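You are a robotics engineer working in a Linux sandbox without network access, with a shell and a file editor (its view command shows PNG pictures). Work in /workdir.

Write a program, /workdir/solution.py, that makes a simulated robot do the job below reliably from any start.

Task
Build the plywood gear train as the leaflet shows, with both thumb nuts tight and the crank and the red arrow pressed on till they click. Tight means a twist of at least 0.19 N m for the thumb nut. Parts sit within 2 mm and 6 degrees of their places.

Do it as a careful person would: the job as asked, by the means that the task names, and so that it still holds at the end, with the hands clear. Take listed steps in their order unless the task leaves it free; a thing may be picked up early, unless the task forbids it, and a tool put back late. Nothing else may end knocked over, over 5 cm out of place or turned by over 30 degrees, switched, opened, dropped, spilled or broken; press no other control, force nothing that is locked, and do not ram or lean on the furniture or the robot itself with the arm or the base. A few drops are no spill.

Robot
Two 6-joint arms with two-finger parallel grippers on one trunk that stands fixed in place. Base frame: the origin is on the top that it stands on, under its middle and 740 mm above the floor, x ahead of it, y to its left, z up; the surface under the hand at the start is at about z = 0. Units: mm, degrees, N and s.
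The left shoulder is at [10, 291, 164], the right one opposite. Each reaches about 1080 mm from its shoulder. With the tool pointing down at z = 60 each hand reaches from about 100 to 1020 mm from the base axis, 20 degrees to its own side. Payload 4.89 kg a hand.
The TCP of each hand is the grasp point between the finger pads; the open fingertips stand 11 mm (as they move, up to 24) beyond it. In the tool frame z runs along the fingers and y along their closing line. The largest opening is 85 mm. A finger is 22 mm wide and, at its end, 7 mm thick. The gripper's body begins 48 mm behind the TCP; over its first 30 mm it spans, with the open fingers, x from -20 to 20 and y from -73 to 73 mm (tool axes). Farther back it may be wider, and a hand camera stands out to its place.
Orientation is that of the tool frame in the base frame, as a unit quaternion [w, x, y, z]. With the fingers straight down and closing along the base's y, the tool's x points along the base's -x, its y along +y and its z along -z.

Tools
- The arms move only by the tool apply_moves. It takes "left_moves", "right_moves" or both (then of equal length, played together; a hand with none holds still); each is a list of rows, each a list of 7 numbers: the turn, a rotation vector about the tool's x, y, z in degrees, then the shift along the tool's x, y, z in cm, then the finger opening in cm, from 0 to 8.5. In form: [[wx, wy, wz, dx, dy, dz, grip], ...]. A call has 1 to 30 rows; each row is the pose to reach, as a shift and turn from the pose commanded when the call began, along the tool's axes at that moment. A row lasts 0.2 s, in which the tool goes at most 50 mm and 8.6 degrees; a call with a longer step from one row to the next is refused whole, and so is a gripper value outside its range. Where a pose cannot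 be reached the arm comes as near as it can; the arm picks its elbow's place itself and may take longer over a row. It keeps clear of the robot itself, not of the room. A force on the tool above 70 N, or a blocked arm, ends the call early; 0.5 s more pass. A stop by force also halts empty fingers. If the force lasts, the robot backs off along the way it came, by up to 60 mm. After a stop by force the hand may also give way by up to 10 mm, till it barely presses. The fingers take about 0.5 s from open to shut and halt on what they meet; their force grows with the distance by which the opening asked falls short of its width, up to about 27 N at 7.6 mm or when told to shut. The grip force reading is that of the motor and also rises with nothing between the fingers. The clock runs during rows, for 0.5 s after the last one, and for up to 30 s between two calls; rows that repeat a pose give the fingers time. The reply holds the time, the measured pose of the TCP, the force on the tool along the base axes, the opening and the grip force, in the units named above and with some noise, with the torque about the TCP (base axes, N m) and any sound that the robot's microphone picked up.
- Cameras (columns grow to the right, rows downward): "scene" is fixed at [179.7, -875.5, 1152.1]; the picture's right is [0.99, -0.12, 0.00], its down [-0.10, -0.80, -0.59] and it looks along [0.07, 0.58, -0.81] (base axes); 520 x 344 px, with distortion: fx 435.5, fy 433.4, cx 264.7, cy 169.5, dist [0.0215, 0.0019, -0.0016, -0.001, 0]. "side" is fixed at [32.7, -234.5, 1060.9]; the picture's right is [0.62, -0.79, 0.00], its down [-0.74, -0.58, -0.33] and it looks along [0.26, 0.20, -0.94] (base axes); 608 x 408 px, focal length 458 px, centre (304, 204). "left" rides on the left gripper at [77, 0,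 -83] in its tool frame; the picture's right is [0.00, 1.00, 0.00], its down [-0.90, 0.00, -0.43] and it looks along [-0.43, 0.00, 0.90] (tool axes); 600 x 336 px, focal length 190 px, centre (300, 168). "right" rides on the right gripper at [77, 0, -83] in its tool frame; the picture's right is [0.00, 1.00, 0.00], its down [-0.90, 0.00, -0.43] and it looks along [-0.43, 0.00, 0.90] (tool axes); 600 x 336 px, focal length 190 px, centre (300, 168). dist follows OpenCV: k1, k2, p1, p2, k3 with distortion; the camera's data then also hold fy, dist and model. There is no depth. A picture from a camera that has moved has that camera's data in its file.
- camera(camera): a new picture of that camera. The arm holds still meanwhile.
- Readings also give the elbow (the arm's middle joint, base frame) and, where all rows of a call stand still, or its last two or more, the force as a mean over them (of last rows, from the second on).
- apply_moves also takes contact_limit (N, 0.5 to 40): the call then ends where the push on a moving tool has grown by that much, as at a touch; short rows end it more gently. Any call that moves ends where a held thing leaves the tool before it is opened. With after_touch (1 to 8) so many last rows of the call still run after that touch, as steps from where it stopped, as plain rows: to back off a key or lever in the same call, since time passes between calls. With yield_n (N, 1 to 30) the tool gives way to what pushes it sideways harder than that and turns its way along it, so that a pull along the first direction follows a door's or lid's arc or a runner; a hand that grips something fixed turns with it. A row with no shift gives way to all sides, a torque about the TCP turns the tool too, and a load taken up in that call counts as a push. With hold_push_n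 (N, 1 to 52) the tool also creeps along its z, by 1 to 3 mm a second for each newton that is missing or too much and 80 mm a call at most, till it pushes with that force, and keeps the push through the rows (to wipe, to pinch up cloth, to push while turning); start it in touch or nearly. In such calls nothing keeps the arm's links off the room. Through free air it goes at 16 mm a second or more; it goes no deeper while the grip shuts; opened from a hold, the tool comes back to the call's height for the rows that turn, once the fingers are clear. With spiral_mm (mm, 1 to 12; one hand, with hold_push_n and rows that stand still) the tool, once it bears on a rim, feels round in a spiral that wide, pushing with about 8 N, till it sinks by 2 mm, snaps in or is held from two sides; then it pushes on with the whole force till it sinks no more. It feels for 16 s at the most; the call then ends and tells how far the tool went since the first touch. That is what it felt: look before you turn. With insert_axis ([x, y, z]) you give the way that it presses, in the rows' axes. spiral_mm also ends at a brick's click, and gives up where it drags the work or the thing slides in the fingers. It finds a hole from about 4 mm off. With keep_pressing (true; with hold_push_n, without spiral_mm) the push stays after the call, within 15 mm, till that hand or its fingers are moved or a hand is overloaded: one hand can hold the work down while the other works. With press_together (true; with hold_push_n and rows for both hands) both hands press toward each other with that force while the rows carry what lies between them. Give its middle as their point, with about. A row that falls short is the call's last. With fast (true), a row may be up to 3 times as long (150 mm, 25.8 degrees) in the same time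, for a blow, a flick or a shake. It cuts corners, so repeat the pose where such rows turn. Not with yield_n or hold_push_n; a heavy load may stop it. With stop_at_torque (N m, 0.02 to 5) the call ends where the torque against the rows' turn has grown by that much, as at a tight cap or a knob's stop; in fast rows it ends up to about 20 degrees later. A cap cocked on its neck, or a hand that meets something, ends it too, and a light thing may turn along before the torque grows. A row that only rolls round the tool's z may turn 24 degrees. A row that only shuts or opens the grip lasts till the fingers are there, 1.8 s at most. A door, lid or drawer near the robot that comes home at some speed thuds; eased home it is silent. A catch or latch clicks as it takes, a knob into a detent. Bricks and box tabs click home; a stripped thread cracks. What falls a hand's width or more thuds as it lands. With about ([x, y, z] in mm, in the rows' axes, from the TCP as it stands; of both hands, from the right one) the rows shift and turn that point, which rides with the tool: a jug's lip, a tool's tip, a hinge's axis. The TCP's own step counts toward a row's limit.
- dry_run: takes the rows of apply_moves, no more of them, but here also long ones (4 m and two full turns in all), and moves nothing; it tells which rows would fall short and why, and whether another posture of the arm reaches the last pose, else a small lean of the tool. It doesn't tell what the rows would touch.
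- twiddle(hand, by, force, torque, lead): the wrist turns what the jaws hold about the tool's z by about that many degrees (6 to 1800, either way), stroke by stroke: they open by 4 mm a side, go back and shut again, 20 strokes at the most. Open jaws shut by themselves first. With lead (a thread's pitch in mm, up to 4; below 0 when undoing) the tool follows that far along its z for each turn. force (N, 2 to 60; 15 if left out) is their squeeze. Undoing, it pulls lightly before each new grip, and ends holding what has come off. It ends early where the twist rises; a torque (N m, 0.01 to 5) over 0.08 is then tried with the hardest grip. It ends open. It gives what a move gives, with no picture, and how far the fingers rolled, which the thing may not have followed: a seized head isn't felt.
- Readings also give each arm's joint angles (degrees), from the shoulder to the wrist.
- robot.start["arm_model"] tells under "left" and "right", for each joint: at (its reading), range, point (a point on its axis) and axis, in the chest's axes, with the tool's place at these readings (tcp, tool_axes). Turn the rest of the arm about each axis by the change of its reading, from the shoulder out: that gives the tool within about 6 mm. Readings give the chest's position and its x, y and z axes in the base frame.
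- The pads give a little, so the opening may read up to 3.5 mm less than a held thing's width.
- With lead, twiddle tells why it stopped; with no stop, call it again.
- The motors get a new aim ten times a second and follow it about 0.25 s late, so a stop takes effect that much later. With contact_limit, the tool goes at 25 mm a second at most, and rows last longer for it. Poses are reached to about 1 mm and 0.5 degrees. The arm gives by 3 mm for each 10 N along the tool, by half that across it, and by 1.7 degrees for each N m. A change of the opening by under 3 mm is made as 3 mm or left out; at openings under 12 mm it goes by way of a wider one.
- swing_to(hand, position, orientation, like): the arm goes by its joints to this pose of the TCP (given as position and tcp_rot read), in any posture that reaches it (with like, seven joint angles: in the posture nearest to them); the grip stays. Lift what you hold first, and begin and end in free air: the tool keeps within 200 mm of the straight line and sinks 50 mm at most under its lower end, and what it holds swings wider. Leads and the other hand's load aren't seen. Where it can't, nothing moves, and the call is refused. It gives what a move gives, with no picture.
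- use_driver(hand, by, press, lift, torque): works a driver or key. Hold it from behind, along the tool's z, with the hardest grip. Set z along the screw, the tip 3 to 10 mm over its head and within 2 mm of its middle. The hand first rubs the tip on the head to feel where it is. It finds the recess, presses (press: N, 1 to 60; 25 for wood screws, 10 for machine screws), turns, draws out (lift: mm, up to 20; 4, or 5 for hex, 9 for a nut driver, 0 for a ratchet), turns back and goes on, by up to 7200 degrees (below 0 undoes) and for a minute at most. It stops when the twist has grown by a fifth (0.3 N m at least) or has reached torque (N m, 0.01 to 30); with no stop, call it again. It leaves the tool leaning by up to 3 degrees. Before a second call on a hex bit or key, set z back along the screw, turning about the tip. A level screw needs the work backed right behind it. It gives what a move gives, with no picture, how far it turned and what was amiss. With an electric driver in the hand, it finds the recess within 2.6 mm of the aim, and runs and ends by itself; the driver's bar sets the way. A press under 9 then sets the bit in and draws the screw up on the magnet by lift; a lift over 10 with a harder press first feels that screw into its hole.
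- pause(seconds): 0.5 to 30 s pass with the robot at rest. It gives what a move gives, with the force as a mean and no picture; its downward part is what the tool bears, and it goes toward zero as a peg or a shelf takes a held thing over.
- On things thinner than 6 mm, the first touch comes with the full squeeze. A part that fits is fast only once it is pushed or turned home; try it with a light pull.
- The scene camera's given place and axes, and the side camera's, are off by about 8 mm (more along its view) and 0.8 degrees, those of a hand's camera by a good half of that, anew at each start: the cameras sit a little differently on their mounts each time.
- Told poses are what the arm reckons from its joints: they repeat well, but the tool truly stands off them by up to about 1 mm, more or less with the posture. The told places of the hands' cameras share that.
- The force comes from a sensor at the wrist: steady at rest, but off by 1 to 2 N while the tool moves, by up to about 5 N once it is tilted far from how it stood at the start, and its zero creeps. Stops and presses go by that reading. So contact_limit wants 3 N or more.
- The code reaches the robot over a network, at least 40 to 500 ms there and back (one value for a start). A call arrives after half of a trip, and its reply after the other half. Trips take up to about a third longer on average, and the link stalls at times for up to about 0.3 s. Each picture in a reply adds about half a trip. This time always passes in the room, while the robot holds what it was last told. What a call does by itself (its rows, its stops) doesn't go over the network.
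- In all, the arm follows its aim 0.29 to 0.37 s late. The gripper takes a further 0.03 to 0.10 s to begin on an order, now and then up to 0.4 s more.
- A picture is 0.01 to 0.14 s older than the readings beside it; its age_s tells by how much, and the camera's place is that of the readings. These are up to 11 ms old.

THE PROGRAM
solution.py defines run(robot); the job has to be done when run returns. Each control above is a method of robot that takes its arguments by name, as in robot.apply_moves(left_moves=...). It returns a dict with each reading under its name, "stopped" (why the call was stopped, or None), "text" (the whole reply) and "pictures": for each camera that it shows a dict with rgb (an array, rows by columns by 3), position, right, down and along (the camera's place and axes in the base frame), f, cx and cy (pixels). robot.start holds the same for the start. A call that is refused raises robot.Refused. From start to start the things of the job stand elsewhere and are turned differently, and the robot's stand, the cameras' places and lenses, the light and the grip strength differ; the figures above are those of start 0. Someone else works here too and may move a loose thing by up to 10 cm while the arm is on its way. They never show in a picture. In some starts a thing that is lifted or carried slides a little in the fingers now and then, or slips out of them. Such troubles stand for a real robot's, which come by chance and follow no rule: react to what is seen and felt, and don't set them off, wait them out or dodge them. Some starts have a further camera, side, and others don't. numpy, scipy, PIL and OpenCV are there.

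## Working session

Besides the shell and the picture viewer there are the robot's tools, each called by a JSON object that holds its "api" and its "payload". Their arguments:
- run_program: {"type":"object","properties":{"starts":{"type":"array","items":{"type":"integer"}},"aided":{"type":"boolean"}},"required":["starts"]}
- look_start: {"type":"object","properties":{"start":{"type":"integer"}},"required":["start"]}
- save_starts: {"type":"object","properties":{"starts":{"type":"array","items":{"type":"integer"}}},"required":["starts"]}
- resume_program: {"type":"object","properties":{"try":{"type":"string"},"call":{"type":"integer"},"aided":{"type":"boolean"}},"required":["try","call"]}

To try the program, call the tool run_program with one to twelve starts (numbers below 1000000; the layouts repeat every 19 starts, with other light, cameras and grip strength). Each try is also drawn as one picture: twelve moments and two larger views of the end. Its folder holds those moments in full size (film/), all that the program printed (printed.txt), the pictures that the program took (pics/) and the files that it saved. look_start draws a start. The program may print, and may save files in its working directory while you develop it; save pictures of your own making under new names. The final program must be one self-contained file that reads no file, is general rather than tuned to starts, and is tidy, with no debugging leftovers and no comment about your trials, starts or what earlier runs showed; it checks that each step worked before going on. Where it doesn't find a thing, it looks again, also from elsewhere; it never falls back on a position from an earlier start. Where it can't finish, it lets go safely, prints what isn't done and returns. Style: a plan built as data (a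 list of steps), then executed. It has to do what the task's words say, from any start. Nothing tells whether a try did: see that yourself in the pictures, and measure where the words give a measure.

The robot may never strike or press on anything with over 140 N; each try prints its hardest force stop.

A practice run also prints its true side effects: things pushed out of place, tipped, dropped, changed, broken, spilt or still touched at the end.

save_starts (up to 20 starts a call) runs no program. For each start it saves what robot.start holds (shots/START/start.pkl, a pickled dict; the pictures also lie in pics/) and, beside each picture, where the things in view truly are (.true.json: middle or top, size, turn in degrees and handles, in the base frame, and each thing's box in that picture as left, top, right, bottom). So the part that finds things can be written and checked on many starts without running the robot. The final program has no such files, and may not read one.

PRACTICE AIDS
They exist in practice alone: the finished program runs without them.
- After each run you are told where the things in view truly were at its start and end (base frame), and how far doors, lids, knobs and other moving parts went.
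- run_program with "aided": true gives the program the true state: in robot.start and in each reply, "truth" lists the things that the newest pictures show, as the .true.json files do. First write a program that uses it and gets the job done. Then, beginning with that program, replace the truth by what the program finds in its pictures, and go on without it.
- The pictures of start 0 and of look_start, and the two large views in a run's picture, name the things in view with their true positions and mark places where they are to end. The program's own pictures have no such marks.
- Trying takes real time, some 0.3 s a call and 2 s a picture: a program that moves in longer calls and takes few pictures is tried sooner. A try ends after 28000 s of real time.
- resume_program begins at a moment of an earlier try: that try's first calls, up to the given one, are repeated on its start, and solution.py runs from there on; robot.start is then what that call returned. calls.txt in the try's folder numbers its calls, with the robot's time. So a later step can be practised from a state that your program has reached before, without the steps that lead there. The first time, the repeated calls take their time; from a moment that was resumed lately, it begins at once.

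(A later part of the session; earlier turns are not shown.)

{"api": "run_program", "payload": {"starts": [224,225,226,227,228,229,230,231,233,234,239,252], "aided": true}}

```text
start 224: the program ran to its end; ended at 2753 s after 1318 calls; force stops 0; side effects: none; picture: runs/035_start224/film.png
truly, at the start (base frame, mm): gear train base middle [311.0, 139.0, 37.0], turned -97.0 degrees; drive pinion middle [155.0, 544.0, 11.0], turned -88.0 degrees; double gear middle [364.0, 450.0, 24.0], turned -77.0 degrees; double gear middle [180.0, 290.0, 8.0], turned 85.0 degrees; output gear middle [305.0, 349.0, 41.0], turned 33.0 degrees; short spacer middle [357.0, 583.0, 5.0], turned -24.0 degrees; tall spacer middle [297.0, 467.0, 25.0], turned -124.0 degrees; pillar sleeve middle [452.0, -228.0, 18.0], turned -74.0 degrees; pillar sleeve middle [318.0, -108.0, 34.0], turned -92.0 degrees; bridge plate middle [377.0, -162.0, 28.0], turned -92.0 degrees; thumb nut middle [318.0, -67.0, 22.0], turned 167.0 degrees; thumb nut middle [215.0, -165.0, 11.0], turned 112.0 degrees; crank middle [318.0, -204.0, 27.0], turned -58.0 degrees; arrow middle [432.0, -100.0, 6.0], turned 46.0 degrees; gear train leaflet middle [603.0, 127.0, 133.0], turned -94.0 degrees; gear parts board middle [320.0, 440.0, 8.0], turned -90.0 degrees
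truly, at the end (base frame, mm): gear train base middle [306.0, 140.0, 37.0], turned -95.0 degrees; drive pinion middle [312.0, 204.0, 57.0], turned -149.0 degrees; double gear middle [305.0, 119.0, 39.0], turned 73.0 degrees; double gear middle [308.0, 161.0, 30.0], turned 112.0 degrees; output gear middle [300.0, 76.0, 65.0], turned -92.0 degrees; short spacer middle [304.0, 119.0, 27.0], turned 180.0 degrees; tall spacer middle [300.0, 77.0, 31.0], turned 60.0 degrees; pillar sleeve middle [296.0, 28.0, 38.0], turned -175.0 degrees; pillar sleeve middle [317.0, 251.0, 38.0], turned -73.0 degrees; bridge plate middle [306.0, 140.0, 59.0], turned -95.0 degrees; thumb nut middle [317.0, 251.0, 68.0], turned 83.0 degrees; thumb nut middle [296.0, 28.0, 68.0], turned 122.0 degrees; crank middle [302.0, 198.0, 91.0], turned -60.0 degrees; arrow middle [289.0, 77.0, 86.0], turned -95.0 degrees; gear parts board middle [320.0, 440.0, 8.0], turned -90.0 degrees; bridge parts board middle [315.0, -160.0, 13.0], turned -92.0 degrees
['step 12 '] ['#109 the fingers did not close on the tall spacer as they shou', '#394 the thumb nut is no longer where it was', '#800 the arrow and the crank do not point the same way', '#958 the arrow and the crank do not point the same way', '#1081 the arrow and the crank do not point the same way', '#1231 the arrow and the crank do not point the same way'] ['The gear train is built.', 'END clock 2753.3 cpu 140 MB 347']

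start 225: the program ran to its end; ended at 1260 s after 535 calls; force stops 0; side effects: none; picture: runs/035_start225/film.png
truly, at the start (base frame, mm): gear train base middle [324.0, 62.0, 37.0], turned -2.0 degrees; drive pinion middle [250.0, 165.0, 34.0], turned -178.0 degrees; double gear middle [346.0, 356.0, 24.0], turned -81.0 degrees; double gear middle [180.0, 364.0, 8.0], turned 55.0 degrees; output gear middle [380.0, 245.0, 41.0], turned -161.0 degrees; short spacer middle [465.0, 427.0, 5.0], turned -157.0 degrees; tall spacer middle [274.0, 365.0, 25.0], turned 180.0 degrees; pillar sleeve middle [370.0, -50.0, 18.0], turned 12.0 degrees; pillar sleeve middle [315.0, -241.0, 34.0], turned -59.0 degrees; bridge plate middle [361.0, -269.0, 28.0], turned -90.0 degrees; thumb nut middle [172.0, -120.0, 6.0], turned 4.0 degrees; thumb nut middle [431.0, -238.0, 6.0], turned 5.0 degrees; crank middle [296.0, -280.0, 27.0], turned -83.0 degrees; arrow middle [307.0, -143.0, 22.0], turned -156.0 degrees; gear train leaflet middle [612.0, 96.0, 133.0], turned -90.0 degrees; gear parts board middle [301.0, 348.0, 8.0], turned -94.0 degrees
truly, at the end (base frame, mm): gear train base middle [323.0, 61.0, 37.0], turned -1.0 degrees; drive pinion middle [259.0, 63.0, 56.0], turned 179.0 degrees; double gear middle [302.0, 62.0, 30.0], turned 1.0 degrees; double gear middle [344.0, 60.0, 39.0], turned -5.0 degrees; output gear middle [387.0, 59.0, 65.0], turned -1.0 degrees; pillar sleeve middle [211.0, 64.0, 38.0], turned 109.0 degrees; pillar sleeve middle [435.0, 58.0, 38.0], turned -112.0 degrees; bridge plate middle [323.0, 61.0, 59.0], turned 179.0 degrees; thumb nut middle [211.0, 64.0, 68.0], turned -14.0 degrees; thumb nut middle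 [435.0, 58.0, 68.0], turned 26.0 degrees; crank middle [259.0, 51.0, 91.0], turned -1.0 degrees; arrow middle [387.0, 48.0, 86.0], turned -1.0 degrees; gear parts board middle [301.0, 348.0, 8.0], turned -94.0 degrees; bridge parts board middle [299.0, -269.0, 13.0], turned -90.0 degrees
['step 12 '] ['#232 the output gear seems to have moved'] ['The gear train is built.', 'END clock 1259.8 cpu 62 MB 348']

start 226: the program ran to its end; ended at 1410 s after 583 calls; force stops 0; side effects: none; picture: runs/035_start226/film.png
truly, at the start (base frame, mm): gear train base middle [322.0, -9.0, 37.0], turned -99.0 degrees; drive pinion middle [465.0, 244.0, 34.0], turned 26.0 degrees; double gear middle [364.0, 300.0, 24.0], turned -77.0 degrees; double gear middle [201.0, 301.0, 15.0], turned -75.0 degrees; output gear middle [407.0, 176.0, 41.0], turned 2.0 degrees; short spacer middle [242.0, 458.0, 5.0], turned 131.0 degrees; tall spacer middle [274.0, 312.0, 25.0], turned -90.0 degrees; pillar sleeve middle [421.0, -155.0, 18.0], turned -84.0 degrees; pillar sleeve middle [324.0, -284.0, 34.0], turned -147.0 degrees; bridge plate middle [408.0, -311.0, 28.0], turned -82.0 degrees; thumb nut middle [339.0, -430.0, 22.0], turned 1.0 degrees; thumb nut middle [230.0, -343.0, 6.0], turned -37.0 degrees; crank middle [322.0, -360.0, 27.0], turned -52.0 degrees; arrow middle [193.0, -392.0, 6.0], turned 27.0 degrees; bridge parts board middle [347.0, -320.0, 13.0], turned -82.0 degrees; gear train leaflet middle [595.0, -20.0, 133.0], turned -96.0 degrees
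truly, at the end (base frame, mm): gear train base middle [319.0, -9.0, 37.0], turned -99.0 degrees; drive pinion middle [329.0, 54.0, 56.0], turned 81.0 degrees; double gear middle [323.0, 12.0, 30.0], turned 81.0 degrees; double gear middle [316.0, -31.0, 39.0], turned 82.0 degrees; output gear middle [309.0, -73.0, 65.0], turned 81.0 degrees; short spacer middle [316.0, -31.0, 27.0], turned -17.0 degrees; tall spacer middle [309.0, -73.0, 31.0], turned 41.0 degrees; pillar sleeve middle [337.0, 101.0, 38.0], turned -80.0 degrees; pillar sleeve middle [301.0, -120.0, 38.0], turned 102.0 degrees; bridge plate middle [319.0, -10.0, 59.0], turned 81.0 degrees; thumb nut middle [301.0, -120.0, 68.0], turned 170.0 degrees; thumb nut middle [337.0, 101.0, 68.0], turned -82.0 degrees; crank middle [318.0, 55.0, 91.0], turned -98.0 degrees; arrow middle [298.0, -71.0, 86.0], turned -99.0 degrees; gear parts board middle [320.0, 290.0, 8.0], turned -90.0 degrees; bridge parts board middle [347.0, -320.0, 13.0], turned -82.0 degrees
['step 12 '] [] ['The gear train is built.', 'END clock 1409.9 cpu 91 MB 347']

start 227: the program ran to its end; ended at 1267 s after 532 calls; force stops 0; side effects: none; picture: runs/035_start227/film.png
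truly, at the start (base frame, mm): gear train base middle [287.0, -57.0, 37.0], turned 67.0 degrees; drive pinion middle [461.0, 188.0, 34.0], turned -166.0 degrees; double gear middle [364.0, 250.0, 24.0], turned -77.0 degrees; double gear middle [235.0, 144.0, 24.0], turned 111.0 degrees; output gear middle [368.0, 160.0, 41.0], turned -90.0 degrees; short spacer middle [433.0, 107.0, 5.0], turned -31.0 degrees; tall spacer middle [273.0, 292.0, 25.0], turned 105.0 degrees; pillar sleeve middle [467.0, -356.0, 18.0], turned -105.0 degrees; pillar sleeve middle [336.0, -303.0, 34.0], turned -87.0 degrees; bridge plate middle [398.0, -352.0, 28.0], turned -87.0 degrees; thumb nut middle [183.0, -270.0, 6.0], turned -165.0 degrees; thumb nut middle [208.0, -391.0, 6.0], turned -168.0 degrees; crank middle [331.0, -354.0, 27.0], turned 104.0 degrees; arrow middle [289.0, -553.0, 6.0], turned -15.0 degrees; gear train leaflet middle [614.0, -39.0, 133.0], turned -90.0 degrees; gear parts board middle [320.0, 240.0, 8.0], turned -90.0 degrees
truly, at the end (base frame, mm): gear train base middle [285.0, -57.0, 37.0], turned 67.0 degrees; drive pinion middle [259.0, -116.0, 56.0], turned -115.0 degrees; double gear middle [293.0, -37.0, 39.0], turned 67.0 degrees; double gear middle [276.0, -76.0, 30.0], turned 67.0 degrees; output gear middle [310.0, 2.0, 65.0], turned 66.0 degrees; short spacer middle [293.0, -37.0, 27.0], turned 89.0 degrees; tall spacer middle [310.0, 2.0, 31.0], turned 17.0 degrees; pillar sleeve middle [329.0, 46.0, 38.0], turned 180.0 degrees; pillar sleeve middle [240.0, -159.0, 38.0], turned 157.0 degrees; bridge plate middle [285.0, -57.0, 59.0], turned -113.0 degrees; thumb nut middle [240.0, -160.0, 68.0], turned 44.0 degrees; thumb nut middle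 [329.0, 46.0, 68.0], turned -77.0 degrees; crank middle [270.0, -121.0, 91.0], turned 65.0 degrees; arrow middle [320.0, -3.0, 86.0], turned 66.0 degrees; bridge parts board middle [336.0, -356.0, 13.0], turned -87.0 degrees; gear parts board middle [320.0, 240.0, 8.0], turned -90.0 degrees
['step 12 '] ['#379 the thumb nut slipped out of the fingers'] ['The gear train is built.', 'END clock 1267.2 cpu 66 MB 353']

start 228: the program ran to its end; ended at 1513 s after 625 calls; force stops 2, the hardest at 70 N; side effects: none; picture: runs/035_start228/film.png
truly, at the start (base frame, mm): gear train base middle [287.0, -39.0, 37.0], turned 170.0 degrees; drive pinion middle [475.0, 195.0, 34.0], turned 13.0 degrees; double gear middle [359.0, 255.0, 24.0], turned -25.0 degrees; double gear middle [391.0, 140.0, 24.0], turned 80.0 degrees; output gear middle [177.0, 340.0, 25.0], turned -135.0 degrees; short spacer middle [320.0, 415.0, 5.0], turned 49.0 degrees; tall spacer middle [295.0, 263.0, 25.0], turned -92.0 degrees; pillar sleeve middle [192.0, -252.0, 18.0], turned -161.0 degrees; pillar sleeve middle [319.0, -353.0, 34.0], turned 39.0 degrees; bridge plate middle [409.0, -360.0, 28.0], turned -83.0 degrees; thumb nut middle [204.0, -346.0, 6.0], turned -174.0 degrees; thumb nut middle [240.0, -482.0, 6.0], turned 131.0 degrees; crank middle [325.0, -403.0, 27.0], turned 46.0 degrees; arrow middle [248.0, -205.0, 6.0], turned 107.0 degrees; gear train leaflet middle [576.0, -71.0, 133.0], turned -88.0 degrees; bridge parts board middle [347.0, -367.0, 13.0], turned -83.0 degrees
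truly, at the end (base frame, mm): gear train base middle [284.0, -42.0, 37.0], turned 171.0 degrees; drive pinion middle [347.0, -53.0, 56.0], turned -10.0 degrees; double gear middle [263.0, -39.0, 39.0], turned 174.0 degrees; double gear middle [305.0, -46.0, 30.0], turned 169.0 degrees; output gear middle [221.0, -32.0, 65.0], turned 169.0 degrees; short spacer middle [263.0, -39.0, 27.0], turned 50.0 degrees; tall spacer middle [221.0, -32.0, 31.0], turned 40.0 degrees; pillar sleeve middle [395.0, -61.0, 38.0], turned -168.0 degrees; pillar sleeve middle [173.0, -24.0, 38.0], turned -168.0 degrees; bridge plate middle [285.0, -42.0, 59.0], turned -9.0 degrees; thumb nut middle [395.0, -61.0, 68.0], turned -29.0 degrees; thumb nut middle [174.0, -24.0, 68.0], turned 15.0 degrees; crank middle [349.0, -41.0, 91.0], turned 170.0 degrees; arrow middle [223.0, -21.0, 86.0], turned 170.0 degrees; bridge parts board middle [347.0, -367.0, 13.0], turned -83.0 degrees; gear parts board middle [340.0, 239.0, 8.0], turned -92.0 degrees
['step 12 '] ['#537 the crank slipped out of the fingers'] ['The gear train is built.', 'END clock 1512.8 cpu 83 MB 349']

start 229: the program ran to its end; ended at 1371 s after 523 calls; force stops 1, the hardest at 70 N; side effects: none; picture: runs/035_start229/film.png
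truly, at the start (base frame, mm): gear train base middle [308.0, 37.0, 37.0], turned -87.0 degrees; drive pinion middle [472.0, 361.0, 34.0], turned 169.0 degrees; double gear middle [362.0, 341.0, 24.0], turned -78.0 degrees; double gear middle [208.0, 252.0, 17.0], turned 71.0 degrees; output gear middle [422.0, 196.0, 34.0], turned 43.0 degrees; short spacer middle [229.0, 519.0, 5.0], turned -45.0 degrees; tall spacer middle [273.0, 355.0, 25.0], turned -91.0 degrees; pillar sleeve middle [205.0, 125.0, 18.0], turned -34.0 degrees; pillar sleeve middle [313.0, -234.0, 34.0], turned -85.0 degrees; bridge plate middle [382.0, -255.0, 28.0], turned -90.0 degrees; thumb nut middle [221.0, -47.0, 6.0], turned -7.0 degrees; thumb nut middle [441.0, -108.0, 6.0], turned 115.0 degrees; crank middle [290.0, -291.0, 27.0], turned -60.0 degrees; arrow middle [274.0, -430.0, 6.0], turned 12.0 degrees; gear train leaflet middle [604.0, 49.0, 133.0], turned -90.0 degrees; bridge parts board middle [320.0, -255.0, 13.0], turned -90.0 degrees
truly, at the end (base frame, mm): gear train base middle [304.0, 37.0, 37.0], turned -87.0 degrees; drive pinion middle [302.0, 101.0, 56.0], turned 93.0 degrees; double gear middle [306.0, 15.0, 39.0], turned -87.0 degrees; double gear middle [304.0, 58.0, 30.0], turned 93.0 degrees; output gear middle [307.0, -27.0, 65.0], turned 92.0 degrees; tall spacer middle [307.0, -27.0, 31.0], turned 55.0 degrees; pillar sleeve middle [299.0, 149.0, 38.0], turned -20.0 degrees; pillar sleeve middle [309.0, -75.0, 38.0], turned -108.0 degrees; bridge plate middle [305.0, 37.0, 59.0], turned 92.0 degrees; thumb nut middle [299.0, 149.0, 68.0], turned -62.0 degrees; thumb nut middle [309.0, -75.0, 68.0], turned -55.0 degrees; crank middle [290.0, 100.0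, 91.0], turned -87.0 degrees; arrow middle [296.0, -28.0, 86.0], turned -88.0 degrees; gear parts board middle [318.0, 332.0, 8.0], turned -91.0 degrees; bridge parts board middle [320.0, -255.0, 13.0], turned -90.0 degrees
['step 12 '] [] ['The gear train is built.', 'END clock 1371.4 cpu 63 MB 344']

start 230: the program ran to its end; ended at 1301 s after 582 calls; force stops 7, the hardest at 106 N; side effects: none; picture: runs/035_start230/film.png
truly, at the start (base frame, mm): gear train base middle [231.0, 34.0, 37.0], turned 176.0 degrees; drive pinion middle [145.0, 263.0, 34.0], turned 88.0 degrees; double gear middle [315.0, 345.0, 24.0], turned -78.0 degrees; double gear middle [400.0, 311.0, 8.0], turned 18.0 degrees; tall spacer middle [252.0, 367.0, 25.0], turned -138.0 degrees; pillar sleeve middle [137.0, -79.0, 18.0], turned -24.0 degrees; pillar sleeve middle [295.0, -237.0, 34.0], turned -167.0 degrees; bridge plate middle [346.0, -247.0, 28.0], turned -87.0 degrees; thumb nut middle [357.0, -76.0, 6.0], turned 39.0 degrees; thumb nut middle [232.0, -101.0, 6.0], turned -169.0 degrees; crank middle [240.0, -210.0, 27.0], turned -133.0 degrees; arrow middle [224.0, -408.0, 6.0], turned -89.0 degrees; gear train leaflet middle [563.0, 1.0, 133.0], turned -91.0 degrees; bridge parts board middle [284.0, -250.0, 13.0], turned -87.0 degrees
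truly, at the end (base frame, mm): gear train base middle [231.0, 32.0, 37.0], turned 175.0 degrees; drive pinion middle [295.0, 27.0, 56.0], turned -10.0 degrees; double gear middle [210.0, 34.0, 39.0], turned 169.0 degrees; double gear middle [252.0, 30.0, 30.0], turned 1.0 degrees; output gear middle [167.0, 37.0, 65.0], turned 2.0 degrees; tall spacer middle [167.0, 37.0, 31.0], turned -167.0 degrees; pillar sleeve middle [343.0, 23.0, 38.0], turned 33.0 degrees; pillar sleeve middle [119.0, 41.0, 38.0], turned 106.0 degrees; bridge plate middle [231.0, 32.0, 59.0], turned 175.0 degrees; thumb nut middle [342.0, 23.0, 68.0], turned 86.0 degrees; thumb nut middle [444.0, -235.0, 6.0], turned -157.0 degrees; crank middle [240.0, -213.0, 27.0], turned -133.0 degrees; arrow middle [224.0, -408.0, 6.0], turned -89.0 degrees; gear parts board middle [271.0, 336.0, 8.0], turned -91.0 degrees; bridge parts board middle [284.0, -253.0, 13.0], turned -87.0 degrees
['step 10 '] ['#127 the tall spacer slipped out of the fingers', '#205 the fingers did not close on the double gear as they shou', '#287 the output gear slipped out of the fingers', '#466 the thumb nut slipped out of the fingers', '#510 the right hand met something on its way', '#524 the right hand met something on its way', '#538 the right hand met something on its way', '#539 the right hand met something on its way', '#553 the right hand met something on its way'] ['Stopped, because the thumb nut tight on the second post went', 'END clock 1300.7 cpu 208 MB 343']

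start 231: the program ran to its end; ended at 1232 s after 534 calls; force stops 0; side effects: none; picture: runs/035_start231/film.png
truly, at the start (base frame, mm): gear train base middle [312.0, 42.0, 37.0], turned -91.0 degrees; drive pinion middle [297.0, 432.0, 50.0], turned -77.0 degrees; double gear middle [365.0, 359.0, 24.0], turned -76.0 degrees; double gear middle [167.0, 161.0, 8.0], turned -113.0 degrees; output gear middle [216.0, 302.0, 36.0], turned 1.0 degrees; tall spacer middle [275.0, 369.0, 25.0], turned -89.0 degrees; pillar sleeve middle [441.0, -333.0, 18.0], turned 20.0 degrees; pillar sleeve middle [336.0, -243.0, 34.0], turned -123.0 degrees; bridge plate middle [382.0, -255.0, 28.0], turned -90.0 degrees; thumb nut middle [197.0, -157.0, 6.0], turned -62.0 degrees; thumb nut middle [187.0, -312.0, 6.0], turned 51.0 degrees; crank middle [284.0, -241.0, 27.0], turned 147.0 degrees; arrow middle [207.0, -64.0, 6.0], turned -120.0 degrees; gear train leaflet middle [594.0, 25.0, 133.0], turned -89.0 degrees; bridge parts board middle [320.0, -255.0, 13.0], turned -90.0 degrees; gear parts board middle [321.0, 348.0, 8.0], turned -89.0 degrees
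truly, at the end (base frame, mm): gear train base middle [310.0, 41.0, 37.0], turned -92.0 degrees; drive pinion middle [312.0, 105.0, 56.0], turned -91.0 degrees; double gear middle [310.0, 20.0, 39.0], turned -88.0 degrees; double gear middle [310.0, 63.0, 30.0], turned -93.0 degrees; output gear middle [308.0, -23.0, 65.0], turned -93.0 degrees; tall spacer middle [308.0, -23.0, 31.0], turned -20.0 degrees; pillar sleeve middle [307.0, -71.0, 38.0], turned 111.0 degrees; pillar sleeve middle [313.0, 153.0, 38.0], turned 158.0 degrees; bridge plate middle [310.0, 41.0, 59.0], turned -92.0 degrees; thumb nut middle [313.0, 153.0, 68.0], turned 62.0 degrees; thumb nut middle [307.0, -71.0, 68.0], turned 100.0 degrees; crank middle [300.0, 105.0, 91.0], turned -91.0 degrees; arrow middle [297.0, -22.0, 86.0], turned -93.0 degrees; gear parts board middle [321.0, 348.0, 8.0], turned -89.0 degrees; bridge parts board middle [320.0, -255.0, 13.0], turned -90.0 degrees
['step 12 '] ['#265 the pillar sleeve slipped out of the fingers', '#333 the thumb nut slipped out of the fingers'] ['The gear train is built.', 'END clock 1232.2 cpu 68 MB 346']

start 233: the program ran to its end; ended at 3202 s after 1590 calls; force stops 0; side effects: none; picture: runs/035_start233/film.png
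truly, at the start (base frame, mm): gear train base middle [274.0, 168.0, 37.0], turned 178.0 degrees; drive pinion middle [412.0, 645.0, 11.0], turned 2.0 degrees; double gear middle [370.0, 404.0, 24.0], turned 135.0 degrees; double gear middle [197.0, 46.0, 8.0], turned -176.0 degrees; output gear middle [219.0, 280.0, 25.0], turned 0.0 degrees; short spacer middle [481.0, 464.0, 5.0], turned -89.0 degrees; tall spacer middle [282.0, 415.0, 25.0], turned 93.0 degrees; pillar sleeve middle [195.0, -55.0, 18.0], turned 145.0 degrees; pillar sleeve middle [315.0, -141.0, 34.0], turned -168.0 degrees; bridge plate middle [390.0, -181.0, 28.0], turned -92.0 degrees; thumb nut middle [291.0, 17.0, 6.0], turned -115.0 degrees; thumb nut middle [395.0, 32.0, 6.0], turned 175.0 degrees; crank middle [297.0, -214.0, 27.0], turned -62.0 degrees; arrow middle [250.0, -122.0, 22.0], turned 27.0 degrees; gear train leaflet middle [598.0, 115.0, 133.0], turned -90.0 degrees; gear parts board middle [326.0, 453.0, 8.0], turned -89.0 degrees
truly, at the end (base frame, mm): gear train base middle [273.0, 171.0, 37.0], turned 178.0 degrees; drive pinion middle [337.0, 169.0, 56.0], turned 117.0 degrees; double gear middle [252.0, 172.0, 39.0], turned -16.0 degrees; double gear middle [295.0, 171.0, 30.0], turned 29.0 degrees; output gear middle [209.0, 174.0, 65.0], turned 3.0 degrees; short spacer middle [252.0, 172.0, 27.0], turned -1.0 degrees; pillar sleeve middle [385.0, 168.0, 38.0], turned 113.0 degrees; pillar sleeve middle [161.0, 175.0, 38.0], turned -51.0 degrees; bridge plate middle [273.0, 171.0, 59.0], turned 178.0 degrees; thumb nut middle [161.0, 175.0, 68.0], turned 131.0 degrees; thumb nut middle [385.0, 168.0, 68.0], turned 28.0 degrees; crank middle [332.0, 180.0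, 91.0], turned -154.0 degrees; arrow middle [210.0, 185.0, 86.0], turned 180.0 degrees; gear train leaflet middle [598.0, 115.0, 133.0], turned -90.0 degrees; gear parts board middle [326.0, 453.0, 8.0], turned -89.0 degrees; bridge parts board middle [328.0, -179.0, 13.0], turned -92.0 degrees
EXC RuntimeError('too long')
['step 12 '] ['#247 the output gear seems to have moved', '#719 the arrow and the crank do not point the same way', '#886 the arrow and the crank do not point the same way', '#1047 the arrow and the crank do not point the same way', '#1206 the arrow and the crank do not point the same way', '#1363 the arrow and the crank do not point the same way', '#1526 the arrow and the crank do not point the same way'] ['END clock 3202.2 cpu 125 MB 346']

start 234: the program ran to its end; ended at 1405 s after 570 calls; force stops 0; side effects: none; picture: runs/035_start234/film.png
truly, at the start (base frame, mm): gear train base middle [275.0, -51.0, 37.0], turned -81.0 degrees; drive pinion middle [361.0, 422.0, 11.0], turned 1.0 degrees; double gear middle [361.0, 249.0, 24.0], turned -79.0 degrees; double gear middle [465.0, 253.0, 8.0], turned 20.0 degrees; output gear middle [427.0, 149.0, 34.0], turned -84.0 degrees; short spacer middle [243.0, 356.0, 21.0], turned -72.0 degrees; tall spacer middle [296.0, 290.0, 25.0], turned -154.0 degrees; pillar sleeve middle [167.0, 62.0, 18.0], turned 119.0 degrees; pillar sleeve middle [297.0, -331.0, 34.0], turned -88.0 degrees; bridge plate middle [359.0, -380.0, 28.0], turned -88.0 degrees; thumb nut middle [250.0, -536.0, 6.0], turned -86.0 degrees; thumb nut middle [166.0, -253.0, 6.0], turned 64.0 degrees; crank middle [294.0, -389.0, 27.0], turned -88.0 degrees; arrow middle [163.0, -157.0,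 6.0], turned -155.0 degrees; gear train leaflet middle [618.0, -100.0, 133.0], turned -90.0 degrees; gear parts board middle [316.0, 241.0, 8.0], turned -92.0 degrees
truly, at the end (base frame, mm): gear train base middle [272.0, -52.0, 37.0], turned -81.0 degrees; drive pinion middle [262.0, 11.0, 56.0], turned -81.0 degrees; double gear middle [268.0, -31.0, 30.0], turned -81.0 degrees; double gear middle [275.0, -73.0, 39.0], turned -81.0 degrees; output gear middle [281.0, -115.0, 65.0], turned 99.0 degrees; short spacer middle [275.0, -73.0, 27.0], turned -99.0 degrees; tall spacer middle [281.0, -115.0, 31.0], turned 30.0 degrees; pillar sleeve middle [254.0, 59.0, 38.0], turned 30.0 degrees; pillar sleeve middle [289.0, -163.0, 38.0], turned 75.0 degrees; bridge plate middle [272.0, -52.0, 59.0], turned -81.0 degrees; thumb nut middle [289.0, -163.0, 68.0], turned 84.0 degrees; thumb nut middle [255.0, 59.0, 68.0], turned 162.0 degrees; crank middle [250.0, 10.0, 91.0], turned -82.0 degrees; arrow middle [271.0, -117.0, 86.0], turned -81.0 degrees; bridge parts board middle [297.0, -383.0, 13.0], turned -88.0 degrees; gear parts board middle [316.0, 241.0, 8.0], turned -92.0 degrees
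['step 12 '] [] ['The gear train is built.', 'END clock 1405.1 cpu 65 MB 340']

start 239: the program ran to its end; ended at 1315 s after 529 calls; force stops 0; side effects: none; picture: runs/035_start239/film.png
truly, at the start (base frame, mm): gear train base middle [268.0, 55.0, 37.0], turned -168.0 degrees; drive pinion middle [413.0, 375.0, 34.0], turned 12.0 degrees; double gear middle [319.0, 384.0, 24.0], turned -79.0 degrees; double gear middle [315.0, 521.0, 17.0], turned -118.0 degrees; output gear middle [388.0, 303.0, 33.0], turned 87.0 degrees; short spacer middle [326.0, 192.0, 5.0], turned -10.0 degrees; tall spacer middle [229.0, 400.0, 25.0], turned -92.0 degrees; pillar sleeve middle [364.0, -77.0, 18.0], turned -53.0 degrees; pillar sleeve middle [295.0, -269.0, 34.0], turned -170.0 degrees; bridge plate middle [332.0, -255.0, 28.0], turned -90.0 degrees; thumb nut middle [396.0, -307.0, 6.0], turned 40.0 degrees; thumb nut middle [410.0, -208.0, 6.0], turned 75.0 degrees; crank middle [246.0, -231.0, 27.0], turned -160.0 degrees; arrow middle [153.0, -221.0, 6.0], turned -151.0 degrees; gear train leaflet middle [523.0, 86.0, 133.0], turned -90.0 degrees; gear parts board middle [274.0, 376.0, 8.0], turned -92.0 degrees
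truly, at the end (base frame, mm): gear train base middle [269.0, 53.0, 37.0], turned -168.0 degrees; drive pinion middle [331.0, 66.0, 56.0], turned 13.0 degrees; double gear middle [290.0, 57.0, 30.0], turned 12.0 degrees; double gear middle [248.0, 48.0, 39.0], turned 9.0 degrees; output gear middle [206.0, 39.0, 65.0], turned 14.0 degrees; short spacer middle [248.0, 48.0, 27.0], turned -40.0 degrees; tall spacer middle [206.0, 39.0, 31.0], turned 135.0 degrees; pillar sleeve middle [378.0, 76.0, 38.0], turned -55.0 degrees; pillar sleeve middle [159.0, 30.0, 38.0], turned 15.0 degrees; bridge plate middle [269.0, 53.0, 59.0], turned 12.0 degrees; thumb nut middle [159.0, 30.0, 68.0], turned -93.0 degrees; thumb nut middle [378.0, 76.0, 68.0], turned -70.0 degrees; crank middle [329.0, 78.0, 91.0], turned -167.0 degrees; arrow middle [204.0, 50.0, 86.0], turned -167.0 degrees; gear parts board middle [274.0, 376.0, 8.0], turned -92.0 degrees; bridge parts board middle [270.0, -255.0, 13.0], turned -90.0 degrees
['step 12 '] [] ['The gear train is built.', 'END clock 1314.5 cpu 61 MB 341']

start 252: the program ran to its end; ended at 1267 s after 540 calls; force stops 0; side effects: none; picture: runs/035_start252/film.png
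truly, at the start (base frame, mm): gear train base middle [274.0, 168.0, 37.0], turned 178.0 degrees; drive pinion middle [412.0, 645.0, 11.0], turned 2.0 degrees; double gear middle [370.0, 404.0, 24.0], turned 135.0 degrees; double gear middle [197.0, 46.0, 8.0], turned -176.0 degrees; output gear middle [219.0, 280.0, 25.0], turned 0.0 degrees; short spacer middle [481.0, 464.0, 5.0], turned -89.0 degrees; tall spacer middle [282.0, 415.0, 25.0], turned 93.0 degrees; pillar sleeve middle [195.0, -55.0, 18.0], turned 145.0 degrees; pillar sleeve middle [315.0, -141.0, 34.0], turned -168.0 degrees; bridge plate middle [390.0, -181.0, 28.0], turned -92.0 degrees; thumb nut middle [291.0, 17.0, 6.0], turned -115.0 degrees; thumb nut middle [395.0, 32.0, 6.0], turned 175.0 degrees; crank middle [297.0, -214.0, 27.0], turned -62.0 degrees; arrow middle [250.0, -122.0, 22.0], turned 27.0 degrees; gear train leaflet middle [598.0, 115.0, 133.0], turned -90.0 degrees; gear parts board middle [326.0, 453.0, 8.0], turned -89.0 degrees
truly, at the end (base frame, mm): gear train base middle [274.0, 169.0, 37.0], turned 178.0 degrees; drive pinion middle [337.0, 167.0, 56.0], turned -1.0 degrees; double gear middle [252.0, 170.0, 39.0], turned 176.0 degrees; double gear middle [295.0, 168.0, 30.0], turned -1.0 degrees; output gear middle [209.0, 171.0, 65.0], turned 179.0 degrees; short spacer middle [252.0, 170.0, 27.0], turned 73.0 degrees; tall spacer middle [210.0, 171.0, 31.0], turned -22.0 degrees; pillar sleeve middle [386.0, 166.0, 38.0], turned -158.0 degrees; pillar sleeve middle [162.0, 173.0, 38.0], turned 109.0 degrees; bridge plate middle [273.0, 169.0, 59.0], turned 178.0 degrees; thumb nut middle [162.0, 173.0, 68.0], turned 29.0 degrees; thumb nut middle [386.0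, 166.0, 68.0], turned 60.0 degrees; crank middle [338.0, 179.0, 91.0], turned 179.0 degrees; arrow middle [210.0, 182.0, 86.0], turned 179.0 degrees; gear parts board middle [326.0, 453.0, 8.0], turned -89.0 degrees; bridge parts board middle [328.0, -179.0, 13.0], turned -92.0 degrees
['step 12 '] [] ['The gear train is built.', 'END clock 1267.1 cpu 64 MB 351']
```

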